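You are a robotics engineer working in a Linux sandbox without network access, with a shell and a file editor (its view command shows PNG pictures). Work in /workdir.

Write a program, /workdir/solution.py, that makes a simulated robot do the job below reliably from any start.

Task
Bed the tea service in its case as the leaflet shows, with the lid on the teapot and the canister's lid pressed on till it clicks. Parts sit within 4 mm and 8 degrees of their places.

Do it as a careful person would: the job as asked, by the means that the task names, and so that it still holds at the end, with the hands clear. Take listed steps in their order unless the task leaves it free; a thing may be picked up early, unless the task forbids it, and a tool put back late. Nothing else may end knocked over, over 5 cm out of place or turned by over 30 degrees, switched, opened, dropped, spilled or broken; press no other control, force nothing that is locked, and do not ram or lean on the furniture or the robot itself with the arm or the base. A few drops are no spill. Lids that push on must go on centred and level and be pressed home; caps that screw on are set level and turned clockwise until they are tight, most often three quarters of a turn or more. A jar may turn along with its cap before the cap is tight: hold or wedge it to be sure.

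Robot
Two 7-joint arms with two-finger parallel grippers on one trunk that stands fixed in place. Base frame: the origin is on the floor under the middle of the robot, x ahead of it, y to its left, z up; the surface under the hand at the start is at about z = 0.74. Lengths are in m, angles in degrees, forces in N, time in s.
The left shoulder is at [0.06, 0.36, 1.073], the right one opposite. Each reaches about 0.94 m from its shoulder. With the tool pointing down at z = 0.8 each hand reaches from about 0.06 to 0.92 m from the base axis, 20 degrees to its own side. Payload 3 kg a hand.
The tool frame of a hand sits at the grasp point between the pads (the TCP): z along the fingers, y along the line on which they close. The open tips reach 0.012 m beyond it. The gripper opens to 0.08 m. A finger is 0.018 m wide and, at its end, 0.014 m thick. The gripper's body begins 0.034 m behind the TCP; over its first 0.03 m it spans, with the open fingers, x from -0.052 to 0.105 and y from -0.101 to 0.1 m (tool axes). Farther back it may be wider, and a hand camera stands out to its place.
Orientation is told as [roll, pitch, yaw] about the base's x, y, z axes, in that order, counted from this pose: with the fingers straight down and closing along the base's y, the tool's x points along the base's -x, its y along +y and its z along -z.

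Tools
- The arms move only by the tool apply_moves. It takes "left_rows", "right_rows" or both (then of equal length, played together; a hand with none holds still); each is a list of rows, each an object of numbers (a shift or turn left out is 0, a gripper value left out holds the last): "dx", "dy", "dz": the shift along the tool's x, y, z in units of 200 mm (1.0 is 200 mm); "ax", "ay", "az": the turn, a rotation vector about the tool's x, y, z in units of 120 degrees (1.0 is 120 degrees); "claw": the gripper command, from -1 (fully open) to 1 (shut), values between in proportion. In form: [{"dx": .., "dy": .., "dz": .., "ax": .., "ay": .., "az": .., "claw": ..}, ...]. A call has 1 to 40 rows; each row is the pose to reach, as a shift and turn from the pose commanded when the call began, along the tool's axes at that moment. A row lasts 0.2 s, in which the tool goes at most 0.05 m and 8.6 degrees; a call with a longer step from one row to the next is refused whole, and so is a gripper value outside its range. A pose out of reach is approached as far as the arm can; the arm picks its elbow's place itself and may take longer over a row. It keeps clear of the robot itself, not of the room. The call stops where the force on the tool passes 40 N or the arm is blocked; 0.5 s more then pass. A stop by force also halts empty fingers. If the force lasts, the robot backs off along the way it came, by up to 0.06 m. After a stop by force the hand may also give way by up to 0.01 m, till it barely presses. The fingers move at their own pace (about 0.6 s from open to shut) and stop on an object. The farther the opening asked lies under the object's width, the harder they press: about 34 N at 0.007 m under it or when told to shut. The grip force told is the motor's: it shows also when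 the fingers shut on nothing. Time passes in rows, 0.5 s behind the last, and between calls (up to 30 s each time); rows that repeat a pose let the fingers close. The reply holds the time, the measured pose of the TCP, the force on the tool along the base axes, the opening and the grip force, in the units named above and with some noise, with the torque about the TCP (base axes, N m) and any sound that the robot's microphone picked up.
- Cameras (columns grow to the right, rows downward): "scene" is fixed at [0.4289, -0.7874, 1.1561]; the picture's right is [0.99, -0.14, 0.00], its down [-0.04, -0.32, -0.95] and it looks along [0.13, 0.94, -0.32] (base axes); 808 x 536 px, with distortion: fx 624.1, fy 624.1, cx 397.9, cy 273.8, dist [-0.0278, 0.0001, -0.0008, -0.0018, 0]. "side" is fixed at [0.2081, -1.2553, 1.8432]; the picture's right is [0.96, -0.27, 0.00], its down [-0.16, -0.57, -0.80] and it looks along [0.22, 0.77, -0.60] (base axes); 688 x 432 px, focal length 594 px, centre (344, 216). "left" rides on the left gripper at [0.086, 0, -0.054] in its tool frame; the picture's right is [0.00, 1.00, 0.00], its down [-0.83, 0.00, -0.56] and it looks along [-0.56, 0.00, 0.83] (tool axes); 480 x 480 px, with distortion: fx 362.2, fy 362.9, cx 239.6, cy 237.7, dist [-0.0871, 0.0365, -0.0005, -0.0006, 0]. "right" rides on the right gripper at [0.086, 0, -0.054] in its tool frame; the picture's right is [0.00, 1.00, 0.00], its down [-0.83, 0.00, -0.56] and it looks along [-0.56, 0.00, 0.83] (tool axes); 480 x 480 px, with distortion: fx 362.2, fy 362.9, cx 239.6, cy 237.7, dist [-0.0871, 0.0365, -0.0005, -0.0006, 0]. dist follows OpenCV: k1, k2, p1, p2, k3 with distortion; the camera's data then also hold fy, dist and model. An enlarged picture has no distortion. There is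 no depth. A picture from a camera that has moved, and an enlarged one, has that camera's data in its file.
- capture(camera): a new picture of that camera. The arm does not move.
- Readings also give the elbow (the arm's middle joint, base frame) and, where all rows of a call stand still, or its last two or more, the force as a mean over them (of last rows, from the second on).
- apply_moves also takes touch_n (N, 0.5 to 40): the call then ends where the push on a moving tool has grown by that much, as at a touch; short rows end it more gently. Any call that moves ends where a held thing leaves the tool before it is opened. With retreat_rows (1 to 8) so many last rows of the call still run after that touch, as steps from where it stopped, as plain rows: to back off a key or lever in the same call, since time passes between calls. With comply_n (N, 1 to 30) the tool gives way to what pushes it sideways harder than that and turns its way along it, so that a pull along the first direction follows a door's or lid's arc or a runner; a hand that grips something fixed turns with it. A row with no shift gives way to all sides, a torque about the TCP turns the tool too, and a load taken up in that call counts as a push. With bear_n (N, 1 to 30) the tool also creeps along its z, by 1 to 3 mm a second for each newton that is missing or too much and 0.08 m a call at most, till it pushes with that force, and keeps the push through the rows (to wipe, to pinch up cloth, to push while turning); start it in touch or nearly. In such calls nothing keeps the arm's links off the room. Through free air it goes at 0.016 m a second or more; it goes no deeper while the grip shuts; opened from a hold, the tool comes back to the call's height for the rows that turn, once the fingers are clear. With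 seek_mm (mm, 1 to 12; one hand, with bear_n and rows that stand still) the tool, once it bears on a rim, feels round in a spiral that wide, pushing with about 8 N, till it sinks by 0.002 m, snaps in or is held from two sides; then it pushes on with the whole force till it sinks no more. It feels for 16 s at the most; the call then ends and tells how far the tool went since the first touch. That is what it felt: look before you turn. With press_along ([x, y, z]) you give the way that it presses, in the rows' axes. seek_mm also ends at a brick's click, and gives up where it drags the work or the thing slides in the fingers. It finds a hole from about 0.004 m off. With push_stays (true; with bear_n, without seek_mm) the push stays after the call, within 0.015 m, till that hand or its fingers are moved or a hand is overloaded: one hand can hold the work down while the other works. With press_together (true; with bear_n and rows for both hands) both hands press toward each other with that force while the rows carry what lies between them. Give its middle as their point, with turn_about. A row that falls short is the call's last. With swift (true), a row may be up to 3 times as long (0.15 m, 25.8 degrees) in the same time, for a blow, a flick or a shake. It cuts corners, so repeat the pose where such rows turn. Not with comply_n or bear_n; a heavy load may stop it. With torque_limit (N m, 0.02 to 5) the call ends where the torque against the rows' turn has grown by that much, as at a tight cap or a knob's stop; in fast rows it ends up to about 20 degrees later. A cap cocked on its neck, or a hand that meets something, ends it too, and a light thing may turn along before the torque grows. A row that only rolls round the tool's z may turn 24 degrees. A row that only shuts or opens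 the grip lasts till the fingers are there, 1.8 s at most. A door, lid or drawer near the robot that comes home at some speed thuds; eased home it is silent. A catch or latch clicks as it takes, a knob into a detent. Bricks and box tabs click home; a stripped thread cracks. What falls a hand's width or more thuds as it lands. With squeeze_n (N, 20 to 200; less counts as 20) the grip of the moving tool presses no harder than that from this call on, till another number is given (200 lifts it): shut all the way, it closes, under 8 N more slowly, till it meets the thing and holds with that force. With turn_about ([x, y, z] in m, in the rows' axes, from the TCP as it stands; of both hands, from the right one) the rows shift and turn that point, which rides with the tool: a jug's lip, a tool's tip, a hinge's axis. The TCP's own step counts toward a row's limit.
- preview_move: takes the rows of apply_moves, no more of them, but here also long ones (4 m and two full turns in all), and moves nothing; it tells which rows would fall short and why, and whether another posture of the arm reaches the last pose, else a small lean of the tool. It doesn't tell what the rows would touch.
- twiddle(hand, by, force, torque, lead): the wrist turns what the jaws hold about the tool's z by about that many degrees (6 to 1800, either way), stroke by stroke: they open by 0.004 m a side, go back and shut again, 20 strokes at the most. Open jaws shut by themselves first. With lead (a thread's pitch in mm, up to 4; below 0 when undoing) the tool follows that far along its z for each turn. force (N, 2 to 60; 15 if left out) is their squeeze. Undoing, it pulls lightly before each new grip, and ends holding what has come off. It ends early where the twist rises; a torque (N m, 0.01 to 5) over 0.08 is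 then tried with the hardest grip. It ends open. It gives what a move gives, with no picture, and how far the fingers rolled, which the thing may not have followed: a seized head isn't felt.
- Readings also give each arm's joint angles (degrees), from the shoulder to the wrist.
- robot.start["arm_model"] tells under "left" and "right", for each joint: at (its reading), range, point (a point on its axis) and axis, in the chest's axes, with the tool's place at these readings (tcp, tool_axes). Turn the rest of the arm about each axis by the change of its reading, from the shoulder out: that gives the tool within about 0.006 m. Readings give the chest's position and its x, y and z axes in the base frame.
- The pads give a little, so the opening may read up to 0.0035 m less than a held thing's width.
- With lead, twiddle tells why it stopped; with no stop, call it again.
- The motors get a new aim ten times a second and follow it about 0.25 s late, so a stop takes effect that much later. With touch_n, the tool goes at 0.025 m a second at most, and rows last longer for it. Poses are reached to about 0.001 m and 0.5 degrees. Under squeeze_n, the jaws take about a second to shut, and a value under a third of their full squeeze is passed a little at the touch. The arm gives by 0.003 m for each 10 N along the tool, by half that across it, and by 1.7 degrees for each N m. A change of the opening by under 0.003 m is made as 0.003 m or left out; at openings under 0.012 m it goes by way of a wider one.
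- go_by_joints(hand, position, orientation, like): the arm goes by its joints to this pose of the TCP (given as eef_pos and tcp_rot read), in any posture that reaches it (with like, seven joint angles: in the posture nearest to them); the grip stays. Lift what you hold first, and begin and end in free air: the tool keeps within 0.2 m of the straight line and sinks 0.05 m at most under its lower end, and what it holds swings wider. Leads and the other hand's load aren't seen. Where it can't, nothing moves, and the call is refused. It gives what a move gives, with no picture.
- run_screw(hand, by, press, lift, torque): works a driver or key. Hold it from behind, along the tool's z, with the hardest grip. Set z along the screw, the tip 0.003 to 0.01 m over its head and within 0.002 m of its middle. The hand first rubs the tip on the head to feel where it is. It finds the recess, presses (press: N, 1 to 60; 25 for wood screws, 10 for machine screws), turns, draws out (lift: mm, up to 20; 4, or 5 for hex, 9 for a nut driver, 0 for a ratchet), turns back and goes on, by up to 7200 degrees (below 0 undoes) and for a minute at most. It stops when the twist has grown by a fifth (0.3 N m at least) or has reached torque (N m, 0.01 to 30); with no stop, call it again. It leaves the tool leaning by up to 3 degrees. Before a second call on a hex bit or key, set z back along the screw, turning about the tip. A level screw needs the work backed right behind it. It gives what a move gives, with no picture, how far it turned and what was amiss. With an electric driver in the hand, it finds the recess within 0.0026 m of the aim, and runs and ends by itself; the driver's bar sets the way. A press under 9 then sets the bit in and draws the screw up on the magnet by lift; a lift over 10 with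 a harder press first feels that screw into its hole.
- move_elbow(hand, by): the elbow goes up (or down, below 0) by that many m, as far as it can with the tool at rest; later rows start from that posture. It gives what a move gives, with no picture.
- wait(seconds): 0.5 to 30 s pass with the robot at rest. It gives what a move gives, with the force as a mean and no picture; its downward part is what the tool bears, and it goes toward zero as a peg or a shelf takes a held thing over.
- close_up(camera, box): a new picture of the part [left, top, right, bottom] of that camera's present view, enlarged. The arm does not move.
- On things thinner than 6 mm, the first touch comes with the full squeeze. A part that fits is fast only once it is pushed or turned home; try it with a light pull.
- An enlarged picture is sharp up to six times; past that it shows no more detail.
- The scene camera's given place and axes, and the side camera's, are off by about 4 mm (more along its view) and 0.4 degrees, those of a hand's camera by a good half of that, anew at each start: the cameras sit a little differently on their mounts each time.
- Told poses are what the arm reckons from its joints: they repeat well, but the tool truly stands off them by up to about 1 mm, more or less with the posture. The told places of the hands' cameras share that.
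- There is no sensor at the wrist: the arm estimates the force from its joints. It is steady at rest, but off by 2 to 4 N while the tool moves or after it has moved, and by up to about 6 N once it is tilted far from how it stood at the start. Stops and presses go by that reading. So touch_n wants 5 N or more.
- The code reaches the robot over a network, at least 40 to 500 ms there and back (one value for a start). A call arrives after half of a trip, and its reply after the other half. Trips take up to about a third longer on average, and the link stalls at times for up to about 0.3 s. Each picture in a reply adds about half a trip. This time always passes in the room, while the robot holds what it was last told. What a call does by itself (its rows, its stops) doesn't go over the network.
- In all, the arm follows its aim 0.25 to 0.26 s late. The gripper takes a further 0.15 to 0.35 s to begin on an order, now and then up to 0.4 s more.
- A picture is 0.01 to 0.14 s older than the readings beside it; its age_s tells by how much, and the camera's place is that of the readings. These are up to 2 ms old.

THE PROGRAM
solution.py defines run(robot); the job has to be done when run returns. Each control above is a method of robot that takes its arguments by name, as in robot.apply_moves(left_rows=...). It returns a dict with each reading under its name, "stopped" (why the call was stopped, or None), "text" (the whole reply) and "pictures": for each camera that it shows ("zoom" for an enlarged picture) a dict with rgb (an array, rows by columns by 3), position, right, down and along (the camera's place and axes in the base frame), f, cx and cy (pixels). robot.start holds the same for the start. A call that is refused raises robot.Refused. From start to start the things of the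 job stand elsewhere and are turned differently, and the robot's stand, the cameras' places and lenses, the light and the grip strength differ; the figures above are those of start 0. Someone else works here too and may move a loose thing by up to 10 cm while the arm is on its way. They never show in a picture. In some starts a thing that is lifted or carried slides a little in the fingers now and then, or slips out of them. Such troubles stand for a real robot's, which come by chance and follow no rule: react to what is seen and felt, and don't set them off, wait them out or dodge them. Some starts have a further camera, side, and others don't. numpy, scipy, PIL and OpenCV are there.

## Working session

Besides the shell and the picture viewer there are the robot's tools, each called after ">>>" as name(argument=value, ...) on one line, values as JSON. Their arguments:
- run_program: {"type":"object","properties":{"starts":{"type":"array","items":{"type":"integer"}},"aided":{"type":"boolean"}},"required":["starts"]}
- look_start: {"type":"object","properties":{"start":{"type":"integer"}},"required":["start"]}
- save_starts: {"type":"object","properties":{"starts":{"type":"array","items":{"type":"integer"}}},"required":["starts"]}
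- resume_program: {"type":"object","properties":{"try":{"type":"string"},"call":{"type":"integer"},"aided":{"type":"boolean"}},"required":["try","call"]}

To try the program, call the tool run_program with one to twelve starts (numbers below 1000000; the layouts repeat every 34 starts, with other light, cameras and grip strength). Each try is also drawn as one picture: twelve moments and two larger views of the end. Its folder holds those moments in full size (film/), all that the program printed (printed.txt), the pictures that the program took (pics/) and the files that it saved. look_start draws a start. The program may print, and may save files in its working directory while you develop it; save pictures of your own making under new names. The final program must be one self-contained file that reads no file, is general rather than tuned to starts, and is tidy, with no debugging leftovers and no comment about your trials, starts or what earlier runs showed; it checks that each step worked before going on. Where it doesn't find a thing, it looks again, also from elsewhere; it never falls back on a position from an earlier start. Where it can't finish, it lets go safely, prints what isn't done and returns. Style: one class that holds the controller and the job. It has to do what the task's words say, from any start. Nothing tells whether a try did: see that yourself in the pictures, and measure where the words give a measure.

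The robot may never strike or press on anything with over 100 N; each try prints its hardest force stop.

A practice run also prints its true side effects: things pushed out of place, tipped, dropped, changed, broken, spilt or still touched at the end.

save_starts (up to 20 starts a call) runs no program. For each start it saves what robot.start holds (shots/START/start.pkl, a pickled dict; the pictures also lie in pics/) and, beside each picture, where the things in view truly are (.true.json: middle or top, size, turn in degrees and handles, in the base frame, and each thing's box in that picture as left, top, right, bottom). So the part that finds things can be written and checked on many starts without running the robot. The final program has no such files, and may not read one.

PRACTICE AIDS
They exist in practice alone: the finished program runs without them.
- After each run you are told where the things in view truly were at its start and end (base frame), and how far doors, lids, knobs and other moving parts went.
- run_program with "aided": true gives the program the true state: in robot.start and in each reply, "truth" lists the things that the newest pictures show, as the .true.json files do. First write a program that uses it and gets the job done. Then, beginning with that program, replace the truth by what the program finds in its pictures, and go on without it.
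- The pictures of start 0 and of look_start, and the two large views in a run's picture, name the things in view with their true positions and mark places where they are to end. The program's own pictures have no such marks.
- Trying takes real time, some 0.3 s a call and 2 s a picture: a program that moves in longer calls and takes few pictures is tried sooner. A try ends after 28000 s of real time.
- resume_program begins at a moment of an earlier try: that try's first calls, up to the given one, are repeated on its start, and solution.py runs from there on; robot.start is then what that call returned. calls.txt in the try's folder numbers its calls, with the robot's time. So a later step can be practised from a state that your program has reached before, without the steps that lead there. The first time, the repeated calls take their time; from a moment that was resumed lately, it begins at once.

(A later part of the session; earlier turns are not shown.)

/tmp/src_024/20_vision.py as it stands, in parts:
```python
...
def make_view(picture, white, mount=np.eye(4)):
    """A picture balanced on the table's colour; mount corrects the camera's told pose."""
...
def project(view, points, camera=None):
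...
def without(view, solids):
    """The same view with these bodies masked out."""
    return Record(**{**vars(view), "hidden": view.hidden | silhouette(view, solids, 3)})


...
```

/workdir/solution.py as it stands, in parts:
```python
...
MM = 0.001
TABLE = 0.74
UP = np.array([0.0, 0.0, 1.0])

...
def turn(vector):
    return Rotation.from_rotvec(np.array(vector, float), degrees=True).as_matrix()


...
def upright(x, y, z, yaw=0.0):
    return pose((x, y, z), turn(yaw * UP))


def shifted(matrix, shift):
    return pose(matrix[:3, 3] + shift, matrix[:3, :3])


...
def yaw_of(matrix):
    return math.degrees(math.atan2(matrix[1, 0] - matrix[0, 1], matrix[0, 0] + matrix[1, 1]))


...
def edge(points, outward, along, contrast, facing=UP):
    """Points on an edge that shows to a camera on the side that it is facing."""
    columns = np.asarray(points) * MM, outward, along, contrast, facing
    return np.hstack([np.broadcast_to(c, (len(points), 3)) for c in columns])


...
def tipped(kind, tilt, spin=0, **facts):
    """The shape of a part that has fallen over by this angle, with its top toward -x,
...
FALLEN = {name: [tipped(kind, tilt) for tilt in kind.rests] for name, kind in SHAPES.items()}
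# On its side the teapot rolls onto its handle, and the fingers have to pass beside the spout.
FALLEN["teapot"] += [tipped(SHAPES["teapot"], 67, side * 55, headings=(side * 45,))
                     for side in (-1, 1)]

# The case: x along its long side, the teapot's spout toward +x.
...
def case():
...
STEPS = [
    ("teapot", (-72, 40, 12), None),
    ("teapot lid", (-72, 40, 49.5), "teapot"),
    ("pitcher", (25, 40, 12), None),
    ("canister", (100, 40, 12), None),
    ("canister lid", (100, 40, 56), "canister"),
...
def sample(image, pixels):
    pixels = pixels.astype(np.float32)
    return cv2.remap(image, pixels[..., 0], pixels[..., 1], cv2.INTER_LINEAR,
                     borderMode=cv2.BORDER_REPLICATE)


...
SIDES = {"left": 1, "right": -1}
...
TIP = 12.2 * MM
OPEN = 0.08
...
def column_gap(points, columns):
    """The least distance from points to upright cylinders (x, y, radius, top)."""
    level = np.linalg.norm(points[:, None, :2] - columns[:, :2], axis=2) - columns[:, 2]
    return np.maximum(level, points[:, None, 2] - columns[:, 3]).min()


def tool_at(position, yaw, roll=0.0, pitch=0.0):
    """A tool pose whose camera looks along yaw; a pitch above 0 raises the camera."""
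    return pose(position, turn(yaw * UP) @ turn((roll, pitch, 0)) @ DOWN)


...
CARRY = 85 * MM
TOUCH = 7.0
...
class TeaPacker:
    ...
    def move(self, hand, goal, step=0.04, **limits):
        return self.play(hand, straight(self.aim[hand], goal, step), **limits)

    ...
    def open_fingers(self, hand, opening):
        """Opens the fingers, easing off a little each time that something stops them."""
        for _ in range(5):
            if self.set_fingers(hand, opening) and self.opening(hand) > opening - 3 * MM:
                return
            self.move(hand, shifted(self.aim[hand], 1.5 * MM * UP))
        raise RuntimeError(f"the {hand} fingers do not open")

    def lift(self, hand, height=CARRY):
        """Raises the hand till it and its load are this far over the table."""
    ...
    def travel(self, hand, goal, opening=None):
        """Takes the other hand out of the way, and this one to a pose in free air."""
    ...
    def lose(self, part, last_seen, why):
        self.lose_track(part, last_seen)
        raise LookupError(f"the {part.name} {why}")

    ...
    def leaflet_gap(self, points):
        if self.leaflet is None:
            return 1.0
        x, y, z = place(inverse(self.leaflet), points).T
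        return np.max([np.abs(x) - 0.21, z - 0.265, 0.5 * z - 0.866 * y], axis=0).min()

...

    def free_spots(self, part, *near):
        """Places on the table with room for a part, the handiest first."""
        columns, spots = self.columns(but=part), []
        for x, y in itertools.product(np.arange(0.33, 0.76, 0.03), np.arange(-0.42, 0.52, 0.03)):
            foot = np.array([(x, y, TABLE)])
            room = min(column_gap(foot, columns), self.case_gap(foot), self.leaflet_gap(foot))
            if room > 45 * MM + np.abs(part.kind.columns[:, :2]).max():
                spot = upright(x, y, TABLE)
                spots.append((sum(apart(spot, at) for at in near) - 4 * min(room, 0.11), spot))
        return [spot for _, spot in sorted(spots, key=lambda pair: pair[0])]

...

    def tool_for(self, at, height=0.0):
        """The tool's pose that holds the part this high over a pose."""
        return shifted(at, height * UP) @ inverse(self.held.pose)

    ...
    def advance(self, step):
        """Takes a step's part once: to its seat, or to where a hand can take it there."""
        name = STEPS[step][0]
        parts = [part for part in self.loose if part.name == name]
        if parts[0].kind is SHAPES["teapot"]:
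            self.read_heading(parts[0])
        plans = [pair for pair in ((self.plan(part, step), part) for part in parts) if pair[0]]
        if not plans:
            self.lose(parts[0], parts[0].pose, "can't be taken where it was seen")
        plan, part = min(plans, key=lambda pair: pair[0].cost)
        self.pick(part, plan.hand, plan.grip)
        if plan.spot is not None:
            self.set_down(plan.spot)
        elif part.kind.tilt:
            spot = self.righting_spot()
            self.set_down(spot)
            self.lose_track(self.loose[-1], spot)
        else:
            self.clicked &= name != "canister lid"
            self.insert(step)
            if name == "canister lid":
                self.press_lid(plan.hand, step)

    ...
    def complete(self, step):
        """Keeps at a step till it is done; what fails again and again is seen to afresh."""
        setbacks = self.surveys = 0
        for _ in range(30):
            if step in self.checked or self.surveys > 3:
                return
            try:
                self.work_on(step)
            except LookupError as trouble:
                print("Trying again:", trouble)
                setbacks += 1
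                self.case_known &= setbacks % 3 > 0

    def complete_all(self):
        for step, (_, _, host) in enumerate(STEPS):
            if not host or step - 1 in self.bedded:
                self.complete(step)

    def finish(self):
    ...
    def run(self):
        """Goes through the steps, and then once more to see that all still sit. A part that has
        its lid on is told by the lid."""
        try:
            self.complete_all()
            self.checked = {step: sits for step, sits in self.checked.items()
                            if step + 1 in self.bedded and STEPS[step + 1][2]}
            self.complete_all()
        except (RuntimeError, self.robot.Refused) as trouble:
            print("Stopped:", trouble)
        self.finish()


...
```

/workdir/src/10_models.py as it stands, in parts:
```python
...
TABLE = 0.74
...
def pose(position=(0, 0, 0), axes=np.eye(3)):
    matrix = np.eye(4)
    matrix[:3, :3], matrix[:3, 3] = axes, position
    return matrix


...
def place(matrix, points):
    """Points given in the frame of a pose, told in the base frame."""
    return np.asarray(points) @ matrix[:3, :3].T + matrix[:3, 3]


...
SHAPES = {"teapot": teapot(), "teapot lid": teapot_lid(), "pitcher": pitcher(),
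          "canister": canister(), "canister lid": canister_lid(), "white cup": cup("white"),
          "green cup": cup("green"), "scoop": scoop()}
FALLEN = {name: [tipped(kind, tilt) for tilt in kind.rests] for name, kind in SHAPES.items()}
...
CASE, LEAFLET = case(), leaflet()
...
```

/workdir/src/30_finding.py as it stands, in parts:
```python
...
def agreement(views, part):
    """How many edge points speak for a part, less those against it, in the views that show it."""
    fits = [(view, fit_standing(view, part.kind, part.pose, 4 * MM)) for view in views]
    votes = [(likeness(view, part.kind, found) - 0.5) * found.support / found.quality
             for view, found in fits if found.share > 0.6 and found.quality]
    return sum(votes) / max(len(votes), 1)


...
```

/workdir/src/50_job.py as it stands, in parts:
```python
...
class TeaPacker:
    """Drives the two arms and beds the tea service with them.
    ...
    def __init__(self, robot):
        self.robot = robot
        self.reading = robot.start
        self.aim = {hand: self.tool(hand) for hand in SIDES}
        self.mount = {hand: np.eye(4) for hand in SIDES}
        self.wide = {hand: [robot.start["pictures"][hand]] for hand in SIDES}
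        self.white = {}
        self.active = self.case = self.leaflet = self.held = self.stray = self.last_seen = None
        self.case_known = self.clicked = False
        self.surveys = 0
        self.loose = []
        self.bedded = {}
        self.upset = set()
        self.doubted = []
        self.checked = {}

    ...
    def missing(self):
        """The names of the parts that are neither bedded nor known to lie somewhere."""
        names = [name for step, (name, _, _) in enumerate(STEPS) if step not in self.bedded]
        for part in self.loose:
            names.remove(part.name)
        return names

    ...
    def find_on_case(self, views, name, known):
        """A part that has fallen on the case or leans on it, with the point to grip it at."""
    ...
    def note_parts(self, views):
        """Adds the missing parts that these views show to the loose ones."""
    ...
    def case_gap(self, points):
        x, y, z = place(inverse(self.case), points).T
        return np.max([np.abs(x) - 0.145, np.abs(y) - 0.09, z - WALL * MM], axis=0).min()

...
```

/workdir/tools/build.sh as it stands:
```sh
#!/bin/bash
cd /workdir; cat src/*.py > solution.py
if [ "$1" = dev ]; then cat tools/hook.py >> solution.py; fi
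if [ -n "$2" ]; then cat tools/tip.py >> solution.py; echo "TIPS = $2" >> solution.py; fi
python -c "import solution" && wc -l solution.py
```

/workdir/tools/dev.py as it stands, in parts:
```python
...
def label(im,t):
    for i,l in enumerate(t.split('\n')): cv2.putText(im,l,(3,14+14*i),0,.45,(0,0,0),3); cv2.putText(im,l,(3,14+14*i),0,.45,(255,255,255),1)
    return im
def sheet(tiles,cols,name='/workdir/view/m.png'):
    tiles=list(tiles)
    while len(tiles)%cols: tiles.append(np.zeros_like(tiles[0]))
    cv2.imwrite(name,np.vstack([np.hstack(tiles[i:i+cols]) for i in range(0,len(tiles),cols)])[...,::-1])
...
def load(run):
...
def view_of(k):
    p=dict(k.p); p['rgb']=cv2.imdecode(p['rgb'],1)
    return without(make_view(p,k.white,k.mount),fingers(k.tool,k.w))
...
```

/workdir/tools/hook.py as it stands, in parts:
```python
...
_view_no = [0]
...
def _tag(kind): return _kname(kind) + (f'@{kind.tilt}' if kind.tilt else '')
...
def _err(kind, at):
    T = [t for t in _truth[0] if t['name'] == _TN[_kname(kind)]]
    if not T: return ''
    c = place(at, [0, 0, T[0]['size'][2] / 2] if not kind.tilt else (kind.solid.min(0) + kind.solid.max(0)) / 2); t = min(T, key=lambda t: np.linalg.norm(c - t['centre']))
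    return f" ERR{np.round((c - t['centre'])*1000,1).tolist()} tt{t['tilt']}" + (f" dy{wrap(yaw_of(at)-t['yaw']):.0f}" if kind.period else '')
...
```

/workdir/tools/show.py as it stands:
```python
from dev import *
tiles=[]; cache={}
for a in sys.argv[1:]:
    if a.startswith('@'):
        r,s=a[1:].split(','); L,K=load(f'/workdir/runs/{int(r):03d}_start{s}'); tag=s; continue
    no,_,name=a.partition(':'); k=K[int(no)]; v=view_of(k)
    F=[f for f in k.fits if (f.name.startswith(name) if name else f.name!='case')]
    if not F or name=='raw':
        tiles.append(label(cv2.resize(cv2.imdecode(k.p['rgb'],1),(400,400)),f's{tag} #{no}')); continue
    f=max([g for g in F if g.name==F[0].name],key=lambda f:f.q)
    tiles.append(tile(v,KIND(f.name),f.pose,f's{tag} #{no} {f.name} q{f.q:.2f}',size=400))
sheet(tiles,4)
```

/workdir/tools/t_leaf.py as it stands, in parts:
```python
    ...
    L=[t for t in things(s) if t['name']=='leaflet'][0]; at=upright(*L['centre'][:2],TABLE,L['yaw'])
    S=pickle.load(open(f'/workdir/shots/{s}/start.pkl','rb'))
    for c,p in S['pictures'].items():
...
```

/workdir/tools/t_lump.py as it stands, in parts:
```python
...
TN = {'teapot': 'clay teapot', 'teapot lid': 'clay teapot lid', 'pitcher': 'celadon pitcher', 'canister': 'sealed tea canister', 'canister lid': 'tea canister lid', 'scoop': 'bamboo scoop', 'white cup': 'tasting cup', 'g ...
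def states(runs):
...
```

```bash
cd /workdir; tools/build.sh; cat > tools/t_which.py <<'EOF'
from t_lump import *
from multiprocessing import Pool
def job(s):
    cv2.setNumThreads(0); views=[view_of(k) for k in s.looks]
    j=TeaPacker.__new__(TeaPacker); j.case=s.case; j.leaflet=None; j.bedded=s.bedded; j.upset=set(s.missing)
    nm=lambda kind: next(n for n,k in SHAPES.items() if k is kind or any(f is kind for f in FALLEN[n]))
    known=[Record(name=nm(p.kind),kind=p.kind,pose=p.pose) for p in s.parts[len(s.bedded):]]
    j.loose=list(known); j.note_parts(views); name=s.missing[0]
    new=[p for p in j.loose[len(known):] if p.name==name]
    stray=j.find_on_case(views,name,known)
    if not new or stray is None: return None
    p=new[0]; T=[t for k in s.looks for t in k.truth if t['name']==TN[name]]
    t=min(T,key=lambda t:np.linalg.norm(p.pose[:2,3]-t['centre'][:2])) if T else None
    bare=[without(v,[place(s.case,CASE.solid)]) for v in views]
    return f"{s.d} #{s.no} {name}@{p.kind.tilt} score {p.score:.2f} agree {agreement(views,p):.0f}/{agreement(bare,p):.0f} gap {j.case_gap(p.pose[:3,3:].T)*1000:.0f} | true z {t and t['centre'][2]} tilt {t and t['tilt']} fit off {t and np.linalg.norm(p.pose[:2,3]-t['centre'][:2])*1000:.0f} stray off {t and np.linalg.norm(stray.pose[:2,3]-t['centre'][:2])*1000:.0f}"
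if __name__=='__main__':
    S=[s for s in states(sys.argv[1:]) if s.missing and len(s.looks)>2]
    S=[s for s in S if sum(t.d==s.d and t.no<s.no and t.missing==s.missing for t in S)<3]
    with Pool() as p:
        for r in p.map(job,S,1):
            if r: print(r)
EOF
cd tools; OMP_NUM_THREADS=1 python t_which.py 19 20 21 24 25 2>&1 | tail -30; grep -E "teapot" ../runs/025_start35/log.txt | grep -vE "follow_bedded" | awk '$1>1140' | cut -c1-175 | head -40
```

```text
1601 solution.py
020_start11 #105 scoop@180 score 0.46 agree -11/-11 gap 10 | true z 0.77 tilt 35 fit off 19 stray off 16
020_start14 #99 scoop@180 score 0.42 agree 2/-7 gap -0 | true z 0.781 tilt 0 fit off 8 stray off 5
024_start39 #90 scoop@180 score 0.42 agree -9/0 gap -0 | true z 0.781 tilt 0 fit off 6 stray off 1
025_start53 #86 scoop@180 score 0.48 agree 1/-3 gap 22 | true z 0.767 tilt 29 fit off 11 stray off 17
Trying again: the teapot slipped out of the fingers
Trying again: the teapot can't be taken where it was seen
Trying again: the teapot can't be taken where it was seen
Trying again: the teapot can't be taken where it was seen
Trying again: the teapot can't be taken where it was seen
Trying again: the teapot can't be taken where it was seen
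Trying again: the teapot can't be taken where it was seen
Trying again: the teapot can't be taken where it was seen
Trying again: the teapot can't be taken where it was seen
Trying again: the teapot can't be taken where it was seen
1144 look_again: #158 missing ['teapot'] last ('teapot lid', 0.94, '[773.1, -86.2, 740.0] y0.0 t0.0', ' ERR[0.1, -1.2, 0.5] tt0')
1144 Trying fish_out teapot #158 [680.1, 164.3, 783.7] y-89.1 t0.0 off ([-20.0, -2.0, 23.0], 180, -85.0)
1176 #158 SETBACK teapot@67 q0.50 sh1.00 d[0.8, -0.2, 0.0] t0.0 ERR[2.5, -0.5, 8.6] tt180 dy-67 | None
Trying again: the teapot is not between the fingers
1200 look_again: #161 missing [] last ('teapot@180', 0.73, '[703.9, 193.9, 740.0] y24.9 t0.0', ' ERR[-1.1, -2.1, 0.2] tt180 dy180')
1200 plan: == step 0 teapot@180 at [703.9, 193.9, 740.0] y24.9 t0.0 -> left cost 37.5 polar [0.66, -14.47, 0.77, -95.6, 0.0, -30.0] spot False
1218 follow_part: #162 True teapot@180 q0.74 sh0.73 d[0.6, -0.4, 0.0] t0.0 ERR[-2.6, -2.2, 0.2] tt180 dy-180
1227 follow_held: #163 True teapot q0.60 t0.2 chg[-0.0, -0.1, -0.8] ERR[-2.2, -2.2, 0.1] tt180 dy-180 TRUEIN[7.0, -1.0, 6.0] w0.0564
1233 follow_held: #164 True teapot q0.71 t110.6 chg[1.4, -1.0, -0.9] ERR[-0.4, -0.7, -0.9] tt70 dy-0 TRUEIN[7.0, -0.0, 7.0] w0.0564
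1247 look_again: #165 missing [] last ('teapot', 0.89, '[611.0, 320.3, 740.0] y131.5 t0.0', ' ERR[0.0, -0.7, -0.5] tt0 dy0')
1252 plan: == step 0 teapot at [610.2, 320.7, 740.0] y131.6 t0.0 -> left cost 0.9 polar [0.55, -4.08, 0.77, 40.7, 0.0, 0.0] spot False
1255 follow_part: #167 True teapot q0.84 sh1.00 d[-1.2, -0.3, 0.0] t0.0 ERR[-0.6, -0.8, -0.5] tt0 dy0
1261 follow_part: #168 True teapot q0.82 sh0.97 d[0.1, 0.3, 0.0] t0.0 ERR[0.4, -0.6, -0.5] tt0 dy0
1265 #168 SETBACK teapot q0.82 sh0.97 d[0.1, 0.3, 0.0] t0.0 ERR[0.4, -0.6, -0.5] tt0 dy0 | stopped in row 4 (left hand): the held thing left the tool; the commanded pose is no
Trying again: the teapot slipped out of the fingers
1282 take_stock: True views4 case [506.0, 114.0, 740.0] y0.0 t0.0 leaflet [866.0, 58.0, 740.0] y-84.0 t0.0 teapot lid:0.95 teapot@67:0.70 missing []
1328 plan: == step 0 teapot@67 at [637.8, 368.8, 740.0] y-136.2 t0.0 -> left cost 1.0 polar [0.58, 0.88, 0.78, -137.04, 0.0, 0.0] spot False
1336 follow_part: #179 True teapot@67 q0.41 sh1.00 d[-0.7, 0.3, 0.0] t0.0 ERR[0.7, 0.6, 0.6] tt90 dy67
1342 #180 SETBACK teapot@67 q0.30 sh0.92 d[-0.9, -0.5, 0.0] t0.0 ERR[-0.3, 1.0, 0.6] tt90 dy77 | None
Trying again: the teapot is not where it was
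1369 look_again: #183 missing [] last ('teapot@67', 0.54, '[643.5, 369.5, 740.0] y-118.9 t0.0', ' ERR[3.6, 0.6, 0.6] tt90 dy94')
1369 plan: == step 0 teapot@67 at [643.5, 369.5, 740.0] y-118.9 t0.0 -> left cost 0.8 polar [0.58, 0.93, 0.78, -119.82, 0.0, 0.0] spot False
1386 follow_part: #184 True teapot@67 q0.48 sh1.00 d[0.3, 1.0, 0.0] t0.0 ERR[0.5, 0.8, 0.6] tt90 dy65
1386 #184 SETBACK teapot@67 q0.48 sh1.00 d[0.3, 1.0, 0.0] t0.0 ERR[0.5, 0.8, 0.6] tt90 dy65 | None
Trying again: the teapot has shifted
1386 plan: == step 0 teapot@67 at [639.5, 370.5, 740.0] y-147.8 t0.0 -> left cost 1.1 polar [0.58, 1.04, 0.78, -148.82, 0.0, 0.0] spot False
1389 follow_part: #185 True teapot@67 q0.37 sh1.00 d[0.3, 0.4, 0.0] t0.0 ERR[0.7, 1.3, 0.6] tt90 dy69
1394 follow_part: #186 True teapot@67 q0.36 sh0.92 d[-0.7, -0.2, 0.0] t0.0 ERR[-0.3, 0.7, 0.6] tt90 dy76
1398 #186 SETBACK teapot@67 q0.36 sh0.92 d[-0.7, -0.2, 0.0] t0.0 ERR[-0.3, 0.7, 0.6] tt90 dy76 | None
Trying again: the teapot is not between the fingers
```

```bash
cd /workdir/tools; export OMP_NUM_THREADS=1; grep -E "teapot" ../runs/025_start35/log.txt | grep -E "look_again|plan:|take_stock" | awk '$1>1398 && $1<1760' | cut -c1-165 | head -20; python show.py @25,35 179 183 184 186; grep -ho "teapot[@0-9]* .*tt[0-9]*" ../runs/*/log.txt | grep -v "teapot lid" | grep -o "tt[0-9]*$" | sort | uniq -c | sort -rn | head -12
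```

```text
1425 take_stock: True views4 case [506.0, 114.0, 740.0] y0.0 t0.0 leaflet [866.0, 58.0, 740.0] y-84.0 t0.0 teapot lid:0.79 teapot@67:0.68 missing []
1474 plan: == step 0 teapot@67 at [644.5, 364.7, 740.0] y-125.5 t0.0 -> left cost 0.8 polar [0.58, 0.46, 0.78, -125.94, 0.0, 0.0] spot False
1481 plan: == step 0 teapot@67 at [645.5, 366.4, 740.0] y-138.1 t0.0 -> left cost 1.0 polar [0.59, 0.63, 0.78, -138.69, 0.0, 0.0] spot False
1535 look_again: #204 missing [] last ('teapot@67', 0.56, '[631.5, 332.0, 740.0] y45.8 t0.0', ' ERR[1.9, 1.3, -0.4] tt65 dy78')
1535 plan: == step 0 teapot@67 at [631.5, 332.0, 740.0] y45.8 t0.0 -> left cost 1.0 polar [0.57, -2.8, 0.78, 138.55, 0.0, 0.0] spot False
1546 plan: == step 0 teapot@67 at [630.2, 328.5, 740.0] y58.0 t0.0 -> None
1564 take_stock: True views4 case [506.0, 114.0, 740.0] y0.0 t0.0 leaflet [866.0, 58.0, 740.0] y-84.0 t0.0 teapot lid:0.81 teapot@67:0.85 missing []
1611 plan: == step 0 teapot@67 at [630.2, 328.4, 740.0] y74.8 t0.0 -> None
1634 look_again: #218 missing [] last ('teapot@67', 0.83, '[630.0, 329.2, 740.0] y76.1 t0.0', ' ERR[1.4, -2.1, -0.4] tt65 dy108')
1634 plan: == step 0 teapot@67 at [630.0, 329.2, 740.0] y76.1 t0.0 -> None
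1668 look_again: #221 missing [] last ('teapot@67', 0.46, '[630.8, 330.5, 740.0] y52.6 t0.0', ' ERR[1.4, -0.4, -0.4] tt65 dy85')
1668 plan: == step 0 teapot@67 at [630.8, 330.5, 740.0] y52.6 t0.0 -> left cost 1.1 polar [0.57, -2.95, 0.78, 145.6, 0.0, 0.0] spot False
1711 look_again: #226 missing [] last ('teapot', 0.91, '[617.7, 331.6, 740.0] y178.9 t0.0', ' ERR[-0.3, -1.4, -0.5] tt0 dy-0')
1717 plan: == step 0 teapot at [617.6, 332.3, 740.0] y179.3 t0.0 -> left cost 1.1 polar [0.56, -2.84, 0.77, 87.11, 0.0, 0.0] spot False
1747 plan: == step 1 teapot lid at [773.9, -87.8, 740.0] y0.0 t0.0 -> right cost 0.8 polar [0.76, 20.87, 0.77, -20.87, 0.0, 0.0] spot False
    782 tt0
     61 tt1
     14 tt120
     12 tt90
     12 tt180
      9 tt65
      6 tt68
      4 tt101
      3 tt8
      3 tt6
      3 tt2
      3 tt10
```

View /workdir/view/m.png

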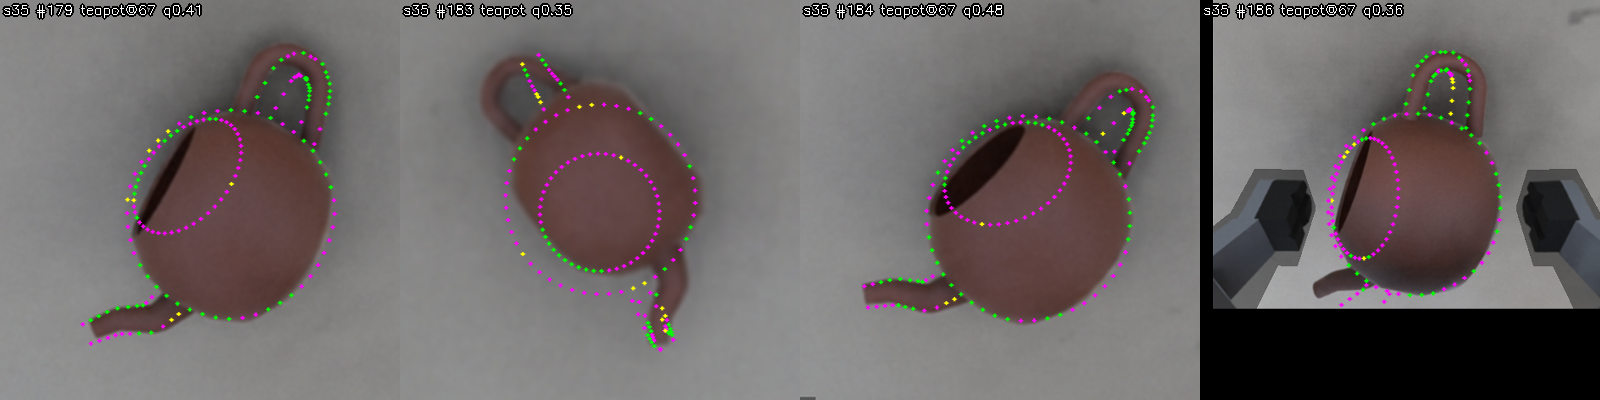

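```bash
cd /workdir/tools; export OMP_NUM_THREADS=1; ls ../shots | head -40 | tr '\n' ' '; python - <<'EOF'
from dev import *
tiles=[]
for s in (0,1,5,19,20,27):
    try: S=pickle.load(open(f'/workdir/shots/{s}/start.pkl','rb'))
    except Exception as e: print(e); continue
    p=S['pictures']['scene']; v=make_view(p,np.ones(3,np.float32)); im=p['rgb'].copy()
    for x in (0.15,0.2,0.25,0.3):
        P=np.int32(project(v,np.array([(x,y,TABLE) for y in np.linspace(-.3,.6,10)]))); cv2.polylines(im,[P],False,(255,255,0),1)
        cv2.putText(im,str(x),tuple(int(c) for c in P[1]),0,.6,(0,255,255),2)
    tiles.append(label(cv2.resize(im,(450,300)),str(s)))
sheet(tiles,3)
EOF
```

```text
0 1 10 11 12 13 14 15 16 17 18 19 2 20 21 22 23 24 25 26 27 28 29 3 30 31 32 33 4 5 6 7 8 9 
```

View /workdir/view/m.png

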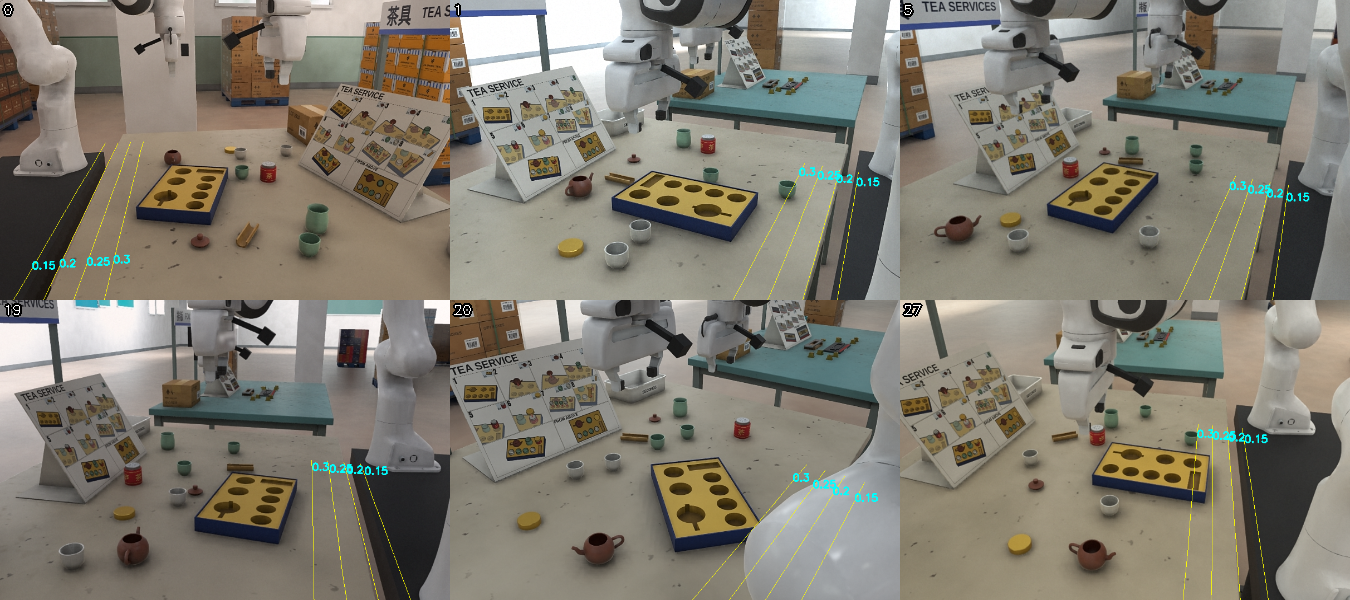

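```bash
cd /workdir; cp -r src /tmp/src_025; python - <<'EOF'
def sub(path, old, new):
    s = open(path).read()
    assert s.count(old) == 1, (path, old, s.count(old))
    open(path, 'w').write(s.replace(old, new))
M, V, F, H, J = ['src/%s.py' % n for n in ('10_models', '20_vision', '30_finding', '40_hands', '50_job')]
sub(M, 'TABLE = 0.74\n', 'TABLE, TABLE_EDGE = 0.74, 0.2\n')
sub(M, '''# On its side the teapot rolls onto its handle, and the fingers have to pass beside the spout.
FALLEN["teapot"] += [tipped(SHAPES["teapot"], 67, side * 55, headings=(side * 45,))
                     for side in (-1, 1)]
''', '''# A teapot on its side mostly rolls onto its handle, and the fingers have to pass beside the
# spout. Where it stays on its belly, no grip rights it.
FALLEN["teapot"] += [tipped(SHAPES["teapot"], tilt, side * spin, headings=side * np.array(headings))
                     for tilt, spin, headings in ((67, 55, (45, 225)), (90, 90, ()))
                     for side in (-1, 1)]
''')
sub(J, '''    def free_spots(self, part, *near):
''', '''    def room_at(self, point, columns):
        """How far a point on the table is from the nearest thing or from the table's edge."""
        foot = np.array([(*point[:2], TABLE)])
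        return min(column_gap(foot, columns), self.case_gap(foot), self.leaflet_gap(foot),
                   point[0] - TABLE_EDGE)

    def free_spots(self, part, *near):
''')
sub(J, '''            foot = np.array([(x, y, TABLE)])
            room = min(column_gap(foot, columns), self.case_gap(foot), self.leaflet_gap(foot))
''', '''            room = self.room_at((x, y), columns)
''')
sub(J, '''    def tool_for(self, at''', '''    def drag(self, part):
        """With the shut fingertips on its top, draws a part that can't be gripped as it lies
        toward more room and, if it lies on its side, toward its foot."""
        kind, columns, options = part.kind, self.columns(but=part), []
        top = place(part.pose, (kind.height + TIP - 6 * MM) * UP)
        for hand, yaw, way in itertools.product(SIDES, range(0, 360, 15), range(0, 360, 30)):
            tool, shift = tool_at(top, yaw), turn((yaw_of(part.pose) + way) * UP)[:, 0] * 35 * MM
            cost = sum(self.cost(hand, at, kind, 0, columns, False)
                       for at in (tool, shifted(tool, shift)))
            gain = 200 * min(self.room_at(top + shift, columns), 0.07)
            gain += 3 * (kind.tilt % 180 > 0) * math.cos(math.radians(way))
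            options.append((cost - gain, hand, tool, shift))
        cost, hand, tool, shift = min(options, key=lambda option: option[0])
        if cost < math.inf:
            self.travel(hand, shifted(tool, CARRY * UP), 0)
            self.move(hand, shifted(tool, 20 * MM * UP), 4.5 * MM, touch_n=TOUCH)
            self.move(hand, tool, 2 * MM, touch_n=TOUCH)
            if self.move(hand, shifted(self.aim[hand], -1.5 * MM * UP)):
                self.move(hand, shifted(self.aim[hand], shift), 3 * MM, touch_n=3 * TOUCH)
            self.lift(hand)

    def tool_for(self, at''')
sub(J, '''        if not plans:
            self.lose(parts[0], parts[0].pose, "can't be taken where it was seen")
''', '''        if not plans:
            if name in self.upset:
                self.drag(parts[0])
            self.lose(parts[0], parts[0].pose, "can't be gripped where it was seen")
''')
sub(J, '''        """Keeps at a step till it is done; what fails again and again is seen to afresh."""
        setbacks = self.surveys = 0
        for _ in range(30):
            if step in self.checked or self.surveys > 3:
                return
''', '''        """Keeps at a step till it is done; what fails again and again is seen to afresh."""
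        setbacks = self.surveys = 0
        for _ in range(50):
            if step in self.checked or self.surveys > 5:
                break
''')
sub(J, '''                self.case_known &= setbacks % 3 > 0

    def complete_all(self):
        for step, (_, _, host) in enumerate(STEPS):
            if not host or step - 1 in self.bedded:
                self.complete(step)
''', '''                self.case_known &= setbacks % 3 > 0
        if step not in self.checked:
            raise RuntimeError(f"the {STEPS[step][0]} could not be bedded")
''')
sub(J, '''            self.complete_all()
            self.checked = {step: sits for step, sits in self.checked.items()
                            if step + 1 in self.bedded and STEPS[step + 1][2]}
            self.complete_all()
''', '''            for step in range(len(STEPS)):
                self.complete(step)
            for step, (name, _, _) in enumerate(STEPS):
                if name + " lid" not in SHAPES:
                    del self.checked[step]
                    self.complete(step)
''')
EOF
cat > tools/drop2.py <<'EOF'


# ======== experiment: lets parts go beside the case
import random
_insert = TeaPacker.insert
_plan2 = {}
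def _odd_insert(self, step):
    if not _plan2:
        _plan2['rng'] = rng = random.Random(int(self.case[0, 3] * 1e6))
        _plan2.update({s: 1 for s in ALWAYS + rng.sample(DROPS, DROP_COUNT)})
    if _plan2.pop(step, 0):
        rng, part = _plan2['rng'], self.held
        for _ in range(300):
            out = {9: 0.014, 0: 0.03}.get(step, 0.018)
            x, y, yaw = rng.choice([(rng.uniform(-.1, .1), s * (.09 + out), 90) for s in (-1, 1)] + [(s * (.145 + out), rng.uniform(-.04, .04), 0) for s in (-1, 1)])
            at = self.case @ upright(x, y, 0.035 if step == 9 else CARRY, yaw + rng.choice((0, 180)) + 90 * (step == 0))
            if step not in (0, 9): at = at @ upright(0, 0, 0, rng.uniform(0, 360))
            if step != 9: at = at @ pose((0, 0, 0), turn((rng.uniform(-25, 25), rng.uniform(-25, 25), 0)))
            if self.cost(part.hand, self.tool_for(at), part.kind, OPEN if step != 9 else .04, self.columns(), False) < 3: break
        else: return _insert(self, step)
        self.travel(part.hand, self.tool_for(at, 0.05 * (step == 9)))
        self.move(part.hand, self.tool_for(at))
        self.held = None
        self.open_fingers(part.hand, OPEN if step != 9 else .04)
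        self.lose(part, self.tool(part.hand), "was let go by the experiment")
    _insert(self, step)
TeaPacker.insert = _odd_insert
EOF
cat >> tools/hook.py <<'EOF'
_drag = TeaPacker.drag
def _drag_log(self, part):
    print(f"{self.reading['t']:.0f} Trying drag {_tag(part.kind)} #{_view_no[0]-1} room {self.room_at(part.pose[:3,3], self.columns(but=part))*1000:.0f}" + _err(part.kind, part.pose)); _drag(self, part)
TeaPacker.drag = _drag_log
EOF
sed -i "s/print('\\\\n'.join(l\[:200\] for l in out.getvalue().split('\\\\n') if any(k in l for k in ('Stopped', 'Error', 'Trying', 'Not '))))/print('\\\\n'.join([l[:120] for l in out.getvalue().split('\\\\n') if any(k in l for k in ('Stopped', 'Error', 'Trying', 'Not ')) and 'experiment' not in l][-9:]))/" tools/hook.py; grep -n "Stopped'" tools/hook.py
tools/build.sh dev; awk 'length > 100 {print FILENAME": "FNR": "length}' src/*.py; cat tools/drop2.py >> solution.py; echo "ALWAYS, DROPS, DROP_COUNT = [0, 9], [1,2,3,5,6,7,8], 2" >> solution.py; python -c "import solution"
```

```text
100:        print('\n'.join([l[:120] for l in out.getvalue().split('\n') if any(k in l for k in ('Stopped', 'Error', 'Trying', 'Not ')) and 'experiment' not in l][-9:]))
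1745 solution.py
```

>>> run_program(starts=[35,37,40,44,53,54], aided=true)

```text
start 35: the program ran to its end; ended at 976 s after 465 calls; force stops 0; side effects: none; picture: runs/026_start35/film.png
truly, at the start (base frame, m): tea service case middle [0.505, 0.115, 0.756], turned -1.0 degrees; clay teapot middle [0.769, 0.171, 0.762], turned -94.0 degrees; clay teapot lid middle [0.773, -0.085, 0.751], turned -59.0 degrees; celadon pitcher middle [0.696, -0.275, 0.768], turned 142.0 degrees; tasting cup middle [0.526, 0.282, 0.758], turned 139.0 degrees; tasting cup middle [0.506, -0.041, 0.758], turned 112.0 degrees; tasting cup middle [0.306, -0.046, 0.758], turned 167.0 degrees; tasting cup middle [0.521, 0.372, 0.758], turned 85.0 degrees; sealed tea canister middle [0.605, -0.266, 0.766], turned -85.0 degrees; bamboo scoop middle [0.726, 0.063, 0.748], turned -91.0 degrees; tea canister lid middle [0.627, 0.373, 0.746], turned 66.0 degrees
truly, at the end (base frame, m): tea service case middle [0.507, 0.115, 0.756], turned -1.0 degrees; clay teapot middle [0.435, 0.157, 0.774], turned -2.0 degrees; clay teapot lid middle [0.435, 0.156, 0.8], turned 75.0 degrees; celadon pitcher middle [0.533, 0.155, 0.78], turned -84.0 degrees; tasting cup middle [0.563, 0.069, 0.77], turned 78.0 degrees; tasting cup middle [0.508, 0.07, 0.77], turned 92.0 degrees; tasting cup middle [0.454, 0.071, 0.77], turned -133.0 degrees; tasting cup middle [0.399, 0.071, 0.77], turned 84.0 degrees; sealed tea canister middle [0.608, 0.153, 0.778], turned 173.0 degrees; bamboo scoop middle [0.619, 0.073, 0.771], turned -1.0 degrees; tea canister lid middle [0.608, 0.153, 0.803], turned 47.0 degrees
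Trying again: the green cup slipped out of the fingers
Trying again: the green cup slipped out of the fingers
796 Trying drag scoop #120 room 21 ERR[-0.8, -0.6, 0.0] tt0 dy-180
Trying again: the scoop can't be gripped where it was seen
834 Trying drag scoop #123 room 25 ERR[-0.3, -1.6, 0.0] tt0 dy-180
Trying again: the scoop can't be gripped where it was seen

start 37: the program ran to its end; ended at 1514 s after 684 calls; force stops 0; side effects: none; picture: runs/026_start37/film.png
truly, at the start (base frame, m): tea service case middle [0.44, -0.055, 0.756], turned -96.0 degrees; clay teapot middle [0.405, 0.274, 0.762], turned 156.0 degrees; clay teapot lid middle [0.58, -0.409, 0.751], turned 167.0 degrees; celadon pitcher middle [0.552, -0.31, 0.768], turned -5.0 degrees; tasting cup middle [0.688, 0.26, 0.758], turned -142.0 degrees; tasting cup middle [0.469, -0.348, 0.758], turned -165.0 degrees; tasting cup middle [0.662, -0.188, 0.758], turned 128.0 degrees; tasting cup middle [0.605, 0.377, 0.758], turned -165.0 degrees; sealed tea canister middle [0.632, 0.02, 0.766], turned -105.0 degrees; bamboo scoop middle [0.758, 0.075, 0.748], turned 72.0 degrees; tea canister lid middle [0.593, 0.269, 0.746], turned -152.0 degrees
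truly, at the end (base frame, m): tea service case middle [0.439, -0.025, 0.756], turned -98.0 degrees; clay teapot middle [0.49, 0.041, 0.774], turned -97.0 degrees; clay teapot lid middle [0.491, 0.039, 0.8], turned -172.0 degrees; celadon pitcher middle [0.475, -0.057, 0.78], turned -169.0 degrees; tasting cup middle [0.386, -0.075, 0.77], turned -163.0 degrees; tasting cup middle [0.402, 0.033, 0.77], turned -160.0 degrees; tasting cup middle [0.394, -0.022, 0.77], turned -156.0 degrees; tasting cup middle [0.411, 0.087, 0.77], turned -170.0 degrees; sealed tea canister middle [0.464, -0.13, 0.778], turned -65.0 degrees; bamboo scoop middle [0.383, -0.131, 0.771], turned -98.0 degrees; tea canister lid middle [0.464, -0.13, 0.803], turned 156.0 degrees
Trying again: the scoop is not between the fingers
1082 Trying fish_out scoop #157 [466.4, 119.3, 783.7] y82.0 t0.0 off ([1.0, 0.0, 36.0], 0, 82.0)
Trying again: the scoop slipped out of the fingers
Trying again: the scoop is in the fingers' way
1184 Trying drag scoop@180 #171 room 29 ERR[0.4, 0.6, 0.1] tt180 dy-91
Trying again: the scoop can't be gripped where it was seen
Trying again: the scoop is not where it was
1381 Trying drag scoop@180 #198 room 29 ERR[-19.4, 28.8, -31.9] tt90 dy47
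Trying again: the scoop can't be gripped where it was seen

start 40: the program ran to its end; ended at 1013 s after 494 calls; force stops 0; side effects: none; picture: runs/026_start40/film.png
truly, at the start (base frame, m): tea service case middle [0.587, 0.017, 0.756], turned -174.0 degrees; clay teapot middle [0.573, 0.222, 0.762], turned -17.0 degrees; clay teapot lid middle [0.696, -0.136, 0.751], turned 45.0 degrees; celadon pitcher middle [0.899, -0.364, 0.768], turned -55.0 degrees; tasting cup middle [0.892, 0.14, 0.758], turned 120.0 degrees; tasting cup middle [0.798, -0.15, 0.758], turned -76.0 degrees; tasting cup middle [0.483, -0.269, 0.758], turned -33.0 degrees; tasting cup middle [0.761, 0.356, 0.758], turned -178.0 degrees; sealed tea canister middle [0.753, -0.315, 0.766], turned 74.0 degrees; bamboo scoop middle [0.797, 0.07, 0.748], turned -4.0 degrees; tea canister lid middle [0.778, 0.226, 0.746], turned -119.0 degrees
truly, at the end (base frame, m): tea service case middle [0.569, 0.015, 0.756], turned -173.0 degrees; clay teapot middle [0.646, -0.016, 0.774], turned -173.0 degrees; clay teapot lid middle [0.647, -0.016, 0.8], turned 6.0 degrees; celadon pitcher middle [0.549, -0.028, 0.78], turned -170.0 degrees; tasting cup middle [0.507, 0.053, 0.77], turned -113.0 degrees; tasting cup middle [0.616, 0.067, 0.77], turned 172.0 degrees; tasting cup middle [0.562, 0.06, 0.77], turned 99.0 degrees; tasting cup middle [0.671, 0.074, 0.77], turned 144.0 degrees; sealed tea canister middle [0.475, -0.036, 0.778], turned 51.0 degrees; bamboo scoop middle [0.453, 0.041, 0.771], turned 7.0 degrees; tea canister lid middle [0.475, -0.036, 0.803], turned 158.0 degrees
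Trying again: the green cup is not where it was
558 Trying fish_out green cup #91 [528.5, -102.5, 783.7] y15.2 t0.0 off ([-2.0, 8.0, 24.0], 63, -135.0)
Trying again: the green cup is not between the fingers
Trying again: the white cup is in the fingers' way
794 Trying fish_out scoop #123 [431.7, -19.7, 783.7] y98.1 t0.0 off ([-0.0, 0.0, 36.0], 0, 8.0)
Trying again: the scoop is not between the fingers
830 Trying fish_out scoop #126 [432.0, -22.6, 783.7] y7.3 t0.0 off ([-0.0, -3.0, 36.0], 0, 8.0)
Trying again: the scoop slipped out of the fingers
Trying again: the left hand did not get there

start 44: the program ran to its end; ended at 633 s after 355 calls; force stops 0; side effects: none; picture: runs/026_start44/film.png
truly, at the start (base frame, m): tea service case middle [0.614, 0.078, 0.756], turned -89.0 degrees; clay teapot middle [0.484, 0.309, 0.762], turned -130.0 degrees; clay teapot lid middle [0.695, -0.294, 0.751], turned 32.0 degrees; celadon pitcher middle [0.404, -0.148, 0.768], turned -88.0 degrees; tasting cup middle [0.644, 0.276, 0.758], turned 69.0 degrees; tasting cup middle [0.697, -0.121, 0.758], turned 4.0 degrees; tasting cup middle [0.519, -0.289, 0.758], turned 32.0 degrees; tasting cup middle [0.618, 0.374, 0.758], turned 11.0 degrees; sealed tea canister middle [0.798, -0.085, 0.766], turned 168.0 degrees; bamboo scoop middle [0.769, 0.268, 0.748], turned 80.0 degrees; tea canister lid middle [0.621, 0.503, 0.746], turned 89.0 degrees
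truly, at the end (base frame, m): tea service case middle [0.614, 0.077, 0.756], turned -88.0 degrees; clay teapot middle [0.651, 0.151, 0.774], turned -88.0 degrees; clay teapot lid middle [0.652, 0.15, 0.8], turned 78.0 degrees; celadon pitcher middle [0.656, 0.054, 0.78], turned -87.0 degrees; tasting cup middle [0.57, 0.019, 0.77], turned 75.0 degrees; tasting cup middle [0.57, 0.074, 0.77], turned 5.0 degrees; tasting cup middle [0.568, 0.128, 0.77], turned 50.0 degrees; tasting cup middle [0.566, 0.183, 0.77], turned 28.0 degrees; sealed tea canister middle [0.657, -0.022, 0.778], turned 173.0 degrees; bamboo scoop middle [0.577, -0.036, 0.771], turned -88.0 degrees; tea canister lid middle [0.657, -0.022, 0.803], turned 75.0 degrees
418 Trying fish_out white cup #80 [730.0, -21.8, 783.7] y-87.6 t0.0 off ([-6.0, 2.0, 24.0], 63, -160.0)
Trying again: the white cup is not between the fingers
577 Trying drag scoop #100 room 17 ERR[0.9, 1.1, 0.0] tt0 dy-180
Trying again: the scoop can't be gripped where it was seen

start 53: the program ran to its end; ended at 994 s after 530 calls; force stops 0; side effects: none; picture: runs/026_start53/film.png
truly, at the start (base frame, m): tea service case middle [0.445, 0.08, 0.756], turned -95.0 degrees; clay teapot middle [0.627, 0.346, 0.762], turned -80.0 degrees; clay teapot lid middle [0.6, 0.024, 0.751], turned -110.0 degrees; celadon pitcher middle [0.803, -0.334, 0.768], turned 46.0 degrees; tasting cup middle [0.623, 0.097, 0.758], turned -174.0 degrees; tasting cup middle [0.67, -0.106, 0.758], turned 177.0 degrees; tasting cup middle [0.567, -0.342, 0.758], turned 156.0 degrees; tasting cup middle [0.724, 0.392, 0.758], turned -94.0 degrees; sealed tea canister middle [0.787, -0.009, 0.766], turned 109.0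 degrees; bamboo scoop middle [0.517, -0.178, 0.748], turned 100.0 degrees; tea canister lid middle [0.723, 0.183, 0.746], turned -149.0 degrees
truly, at the end (base frame, m): tea service case middle [0.465, 0.065, 0.756], turned -96.0 degrees; clay teapot middle [0.513, 0.135, 0.774], turned -93.0 degrees; clay teapot lid middle [0.513, 0.132, 0.8], turned -57.0 degrees; celadon pitcher middle [0.503, 0.037, 0.78], turned 82.0 degrees; tasting cup middle [0.414, 0.014, 0.77], turned 180.0 degrees; tasting cup middle [0.426, 0.124, 0.77], turned -159.0 degrees; tasting cup middle [0.42, 0.069, 0.77], turned 93.0 degrees; tasting cup middle [0.431, 0.178, 0.77], turned -101.0 degrees; sealed tea canister middle [0.495, -0.038, 0.778], turned -139.0 degrees; bamboo scoop middle [0.415, -0.042, 0.771], turned -96.0 degrees; tea canister lid middle [0.495, -0.038, 0.803], turned 125.0 degrees
Trying again: the case is not where it was
732 Trying fish_out teapot lid #135 [573.3, 135.5, 783.7] y-61.9 t0.0 off ([-4.0, 4.0, 31.0], 132, -70.0)
Trying again: the teapot lid is not between the fingers
772 Trying fish_out teapot lid #138 [578.5, 117.0, 783.7] y-86.7 t0.0 off ([-1.0, -1.0, 31.0], 132, -63.0)
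Trying again: the teapot lid is not between the fingers
802 Trying fish_out teapot lid #141 [578.5, 125.5, 783.7] y-55.9 t0.0 off ([-2.0, -3.0, 31.0], 132, -69.0)
Trying again: the teapot lid is not between the fingers
875 Trying drag teapot lid@132 #151 room 20 ERR[4.1, 2.9, 2.7] tt132 dy95
Trying again: the teapot lid can't be gripped where it was seen

start 54: the program ran to its end; ended at 714 s after 361 calls; force stops 0; side effects: none; picture: runs/026_start54/film.png
truly, at the start (base frame, m): tea service case middle [0.437, 0.017, 0.756], turned -42.0 degrees; clay teapot middle [0.499, 0.274, 0.762], turned 61.0 degrees; clay teapot lid middle [0.808, -0.293, 0.751], turned 6.0 degrees; celadon pitcher middle [0.763, -0.376, 0.768], turned -127.0 degrees; tasting cup middle [0.754, 0.101, 0.758], turned 46.0 degrees; tasting cup middle [0.682, -0.144, 0.758], turned -70.0 degrees; tasting cup middle [0.649, -0.249, 0.758], turned 10.0 degrees; tasting cup middle [0.704, 0.017, 0.758], turned -51.0 degrees; sealed tea canister middle [0.522, -0.358, 0.766], turned 65.0 degrees; bamboo scoop middle [0.768, -0.143, 0.748], turned -64.0 degrees; tea canister lid middle [0.695, 0.289, 0.746], turned 122.0 degrees
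truly, at the end (base frame, m): tea service case middle [0.437, 0.016, 0.756], turned -42.0 degrees; clay teapot middle [0.41, 0.095, 0.774], turned -42.0 degrees; clay teapot lid middle [0.41, 0.094, 0.8], turned 113.0 degrees; celadon pitcher middle [0.482, 0.029, 0.78], turned -65.0 degrees; tasting cup middle [0.449, -0.055, 0.77], turned 4.0 degrees; tasting cup middle [0.368, 0.018, 0.77], turned 22.0 degrees; tasting cup middle [0.409, -0.018, 0.77], turned 142.0 degrees; tasting cup middle [0.326, 0.056, 0.77], turned -64.0 degrees; sealed tea canister middle [0.538, -0.022, 0.778], turned 143.0 degrees; bamboo scoop middle [0.492, -0.089, 0.771], turned -43.0 degrees; tea canister lid middle [0.538, -0.022, 0.803], turned 109.0 degrees
334 Trying fish_out green cup #57 [551.1, -106.2, 783.7] y65.6 t0.0 off ([-7.0, -1.0, 25.0], 64, -92.0)
Trying again: the green cup is not between the fingers
648 Trying drag scoop #99 room 18 ERR[-0.8, -1.0, 0.0] tt0 dy0
Trying again: the scoop can't be gripped where it was seen
```

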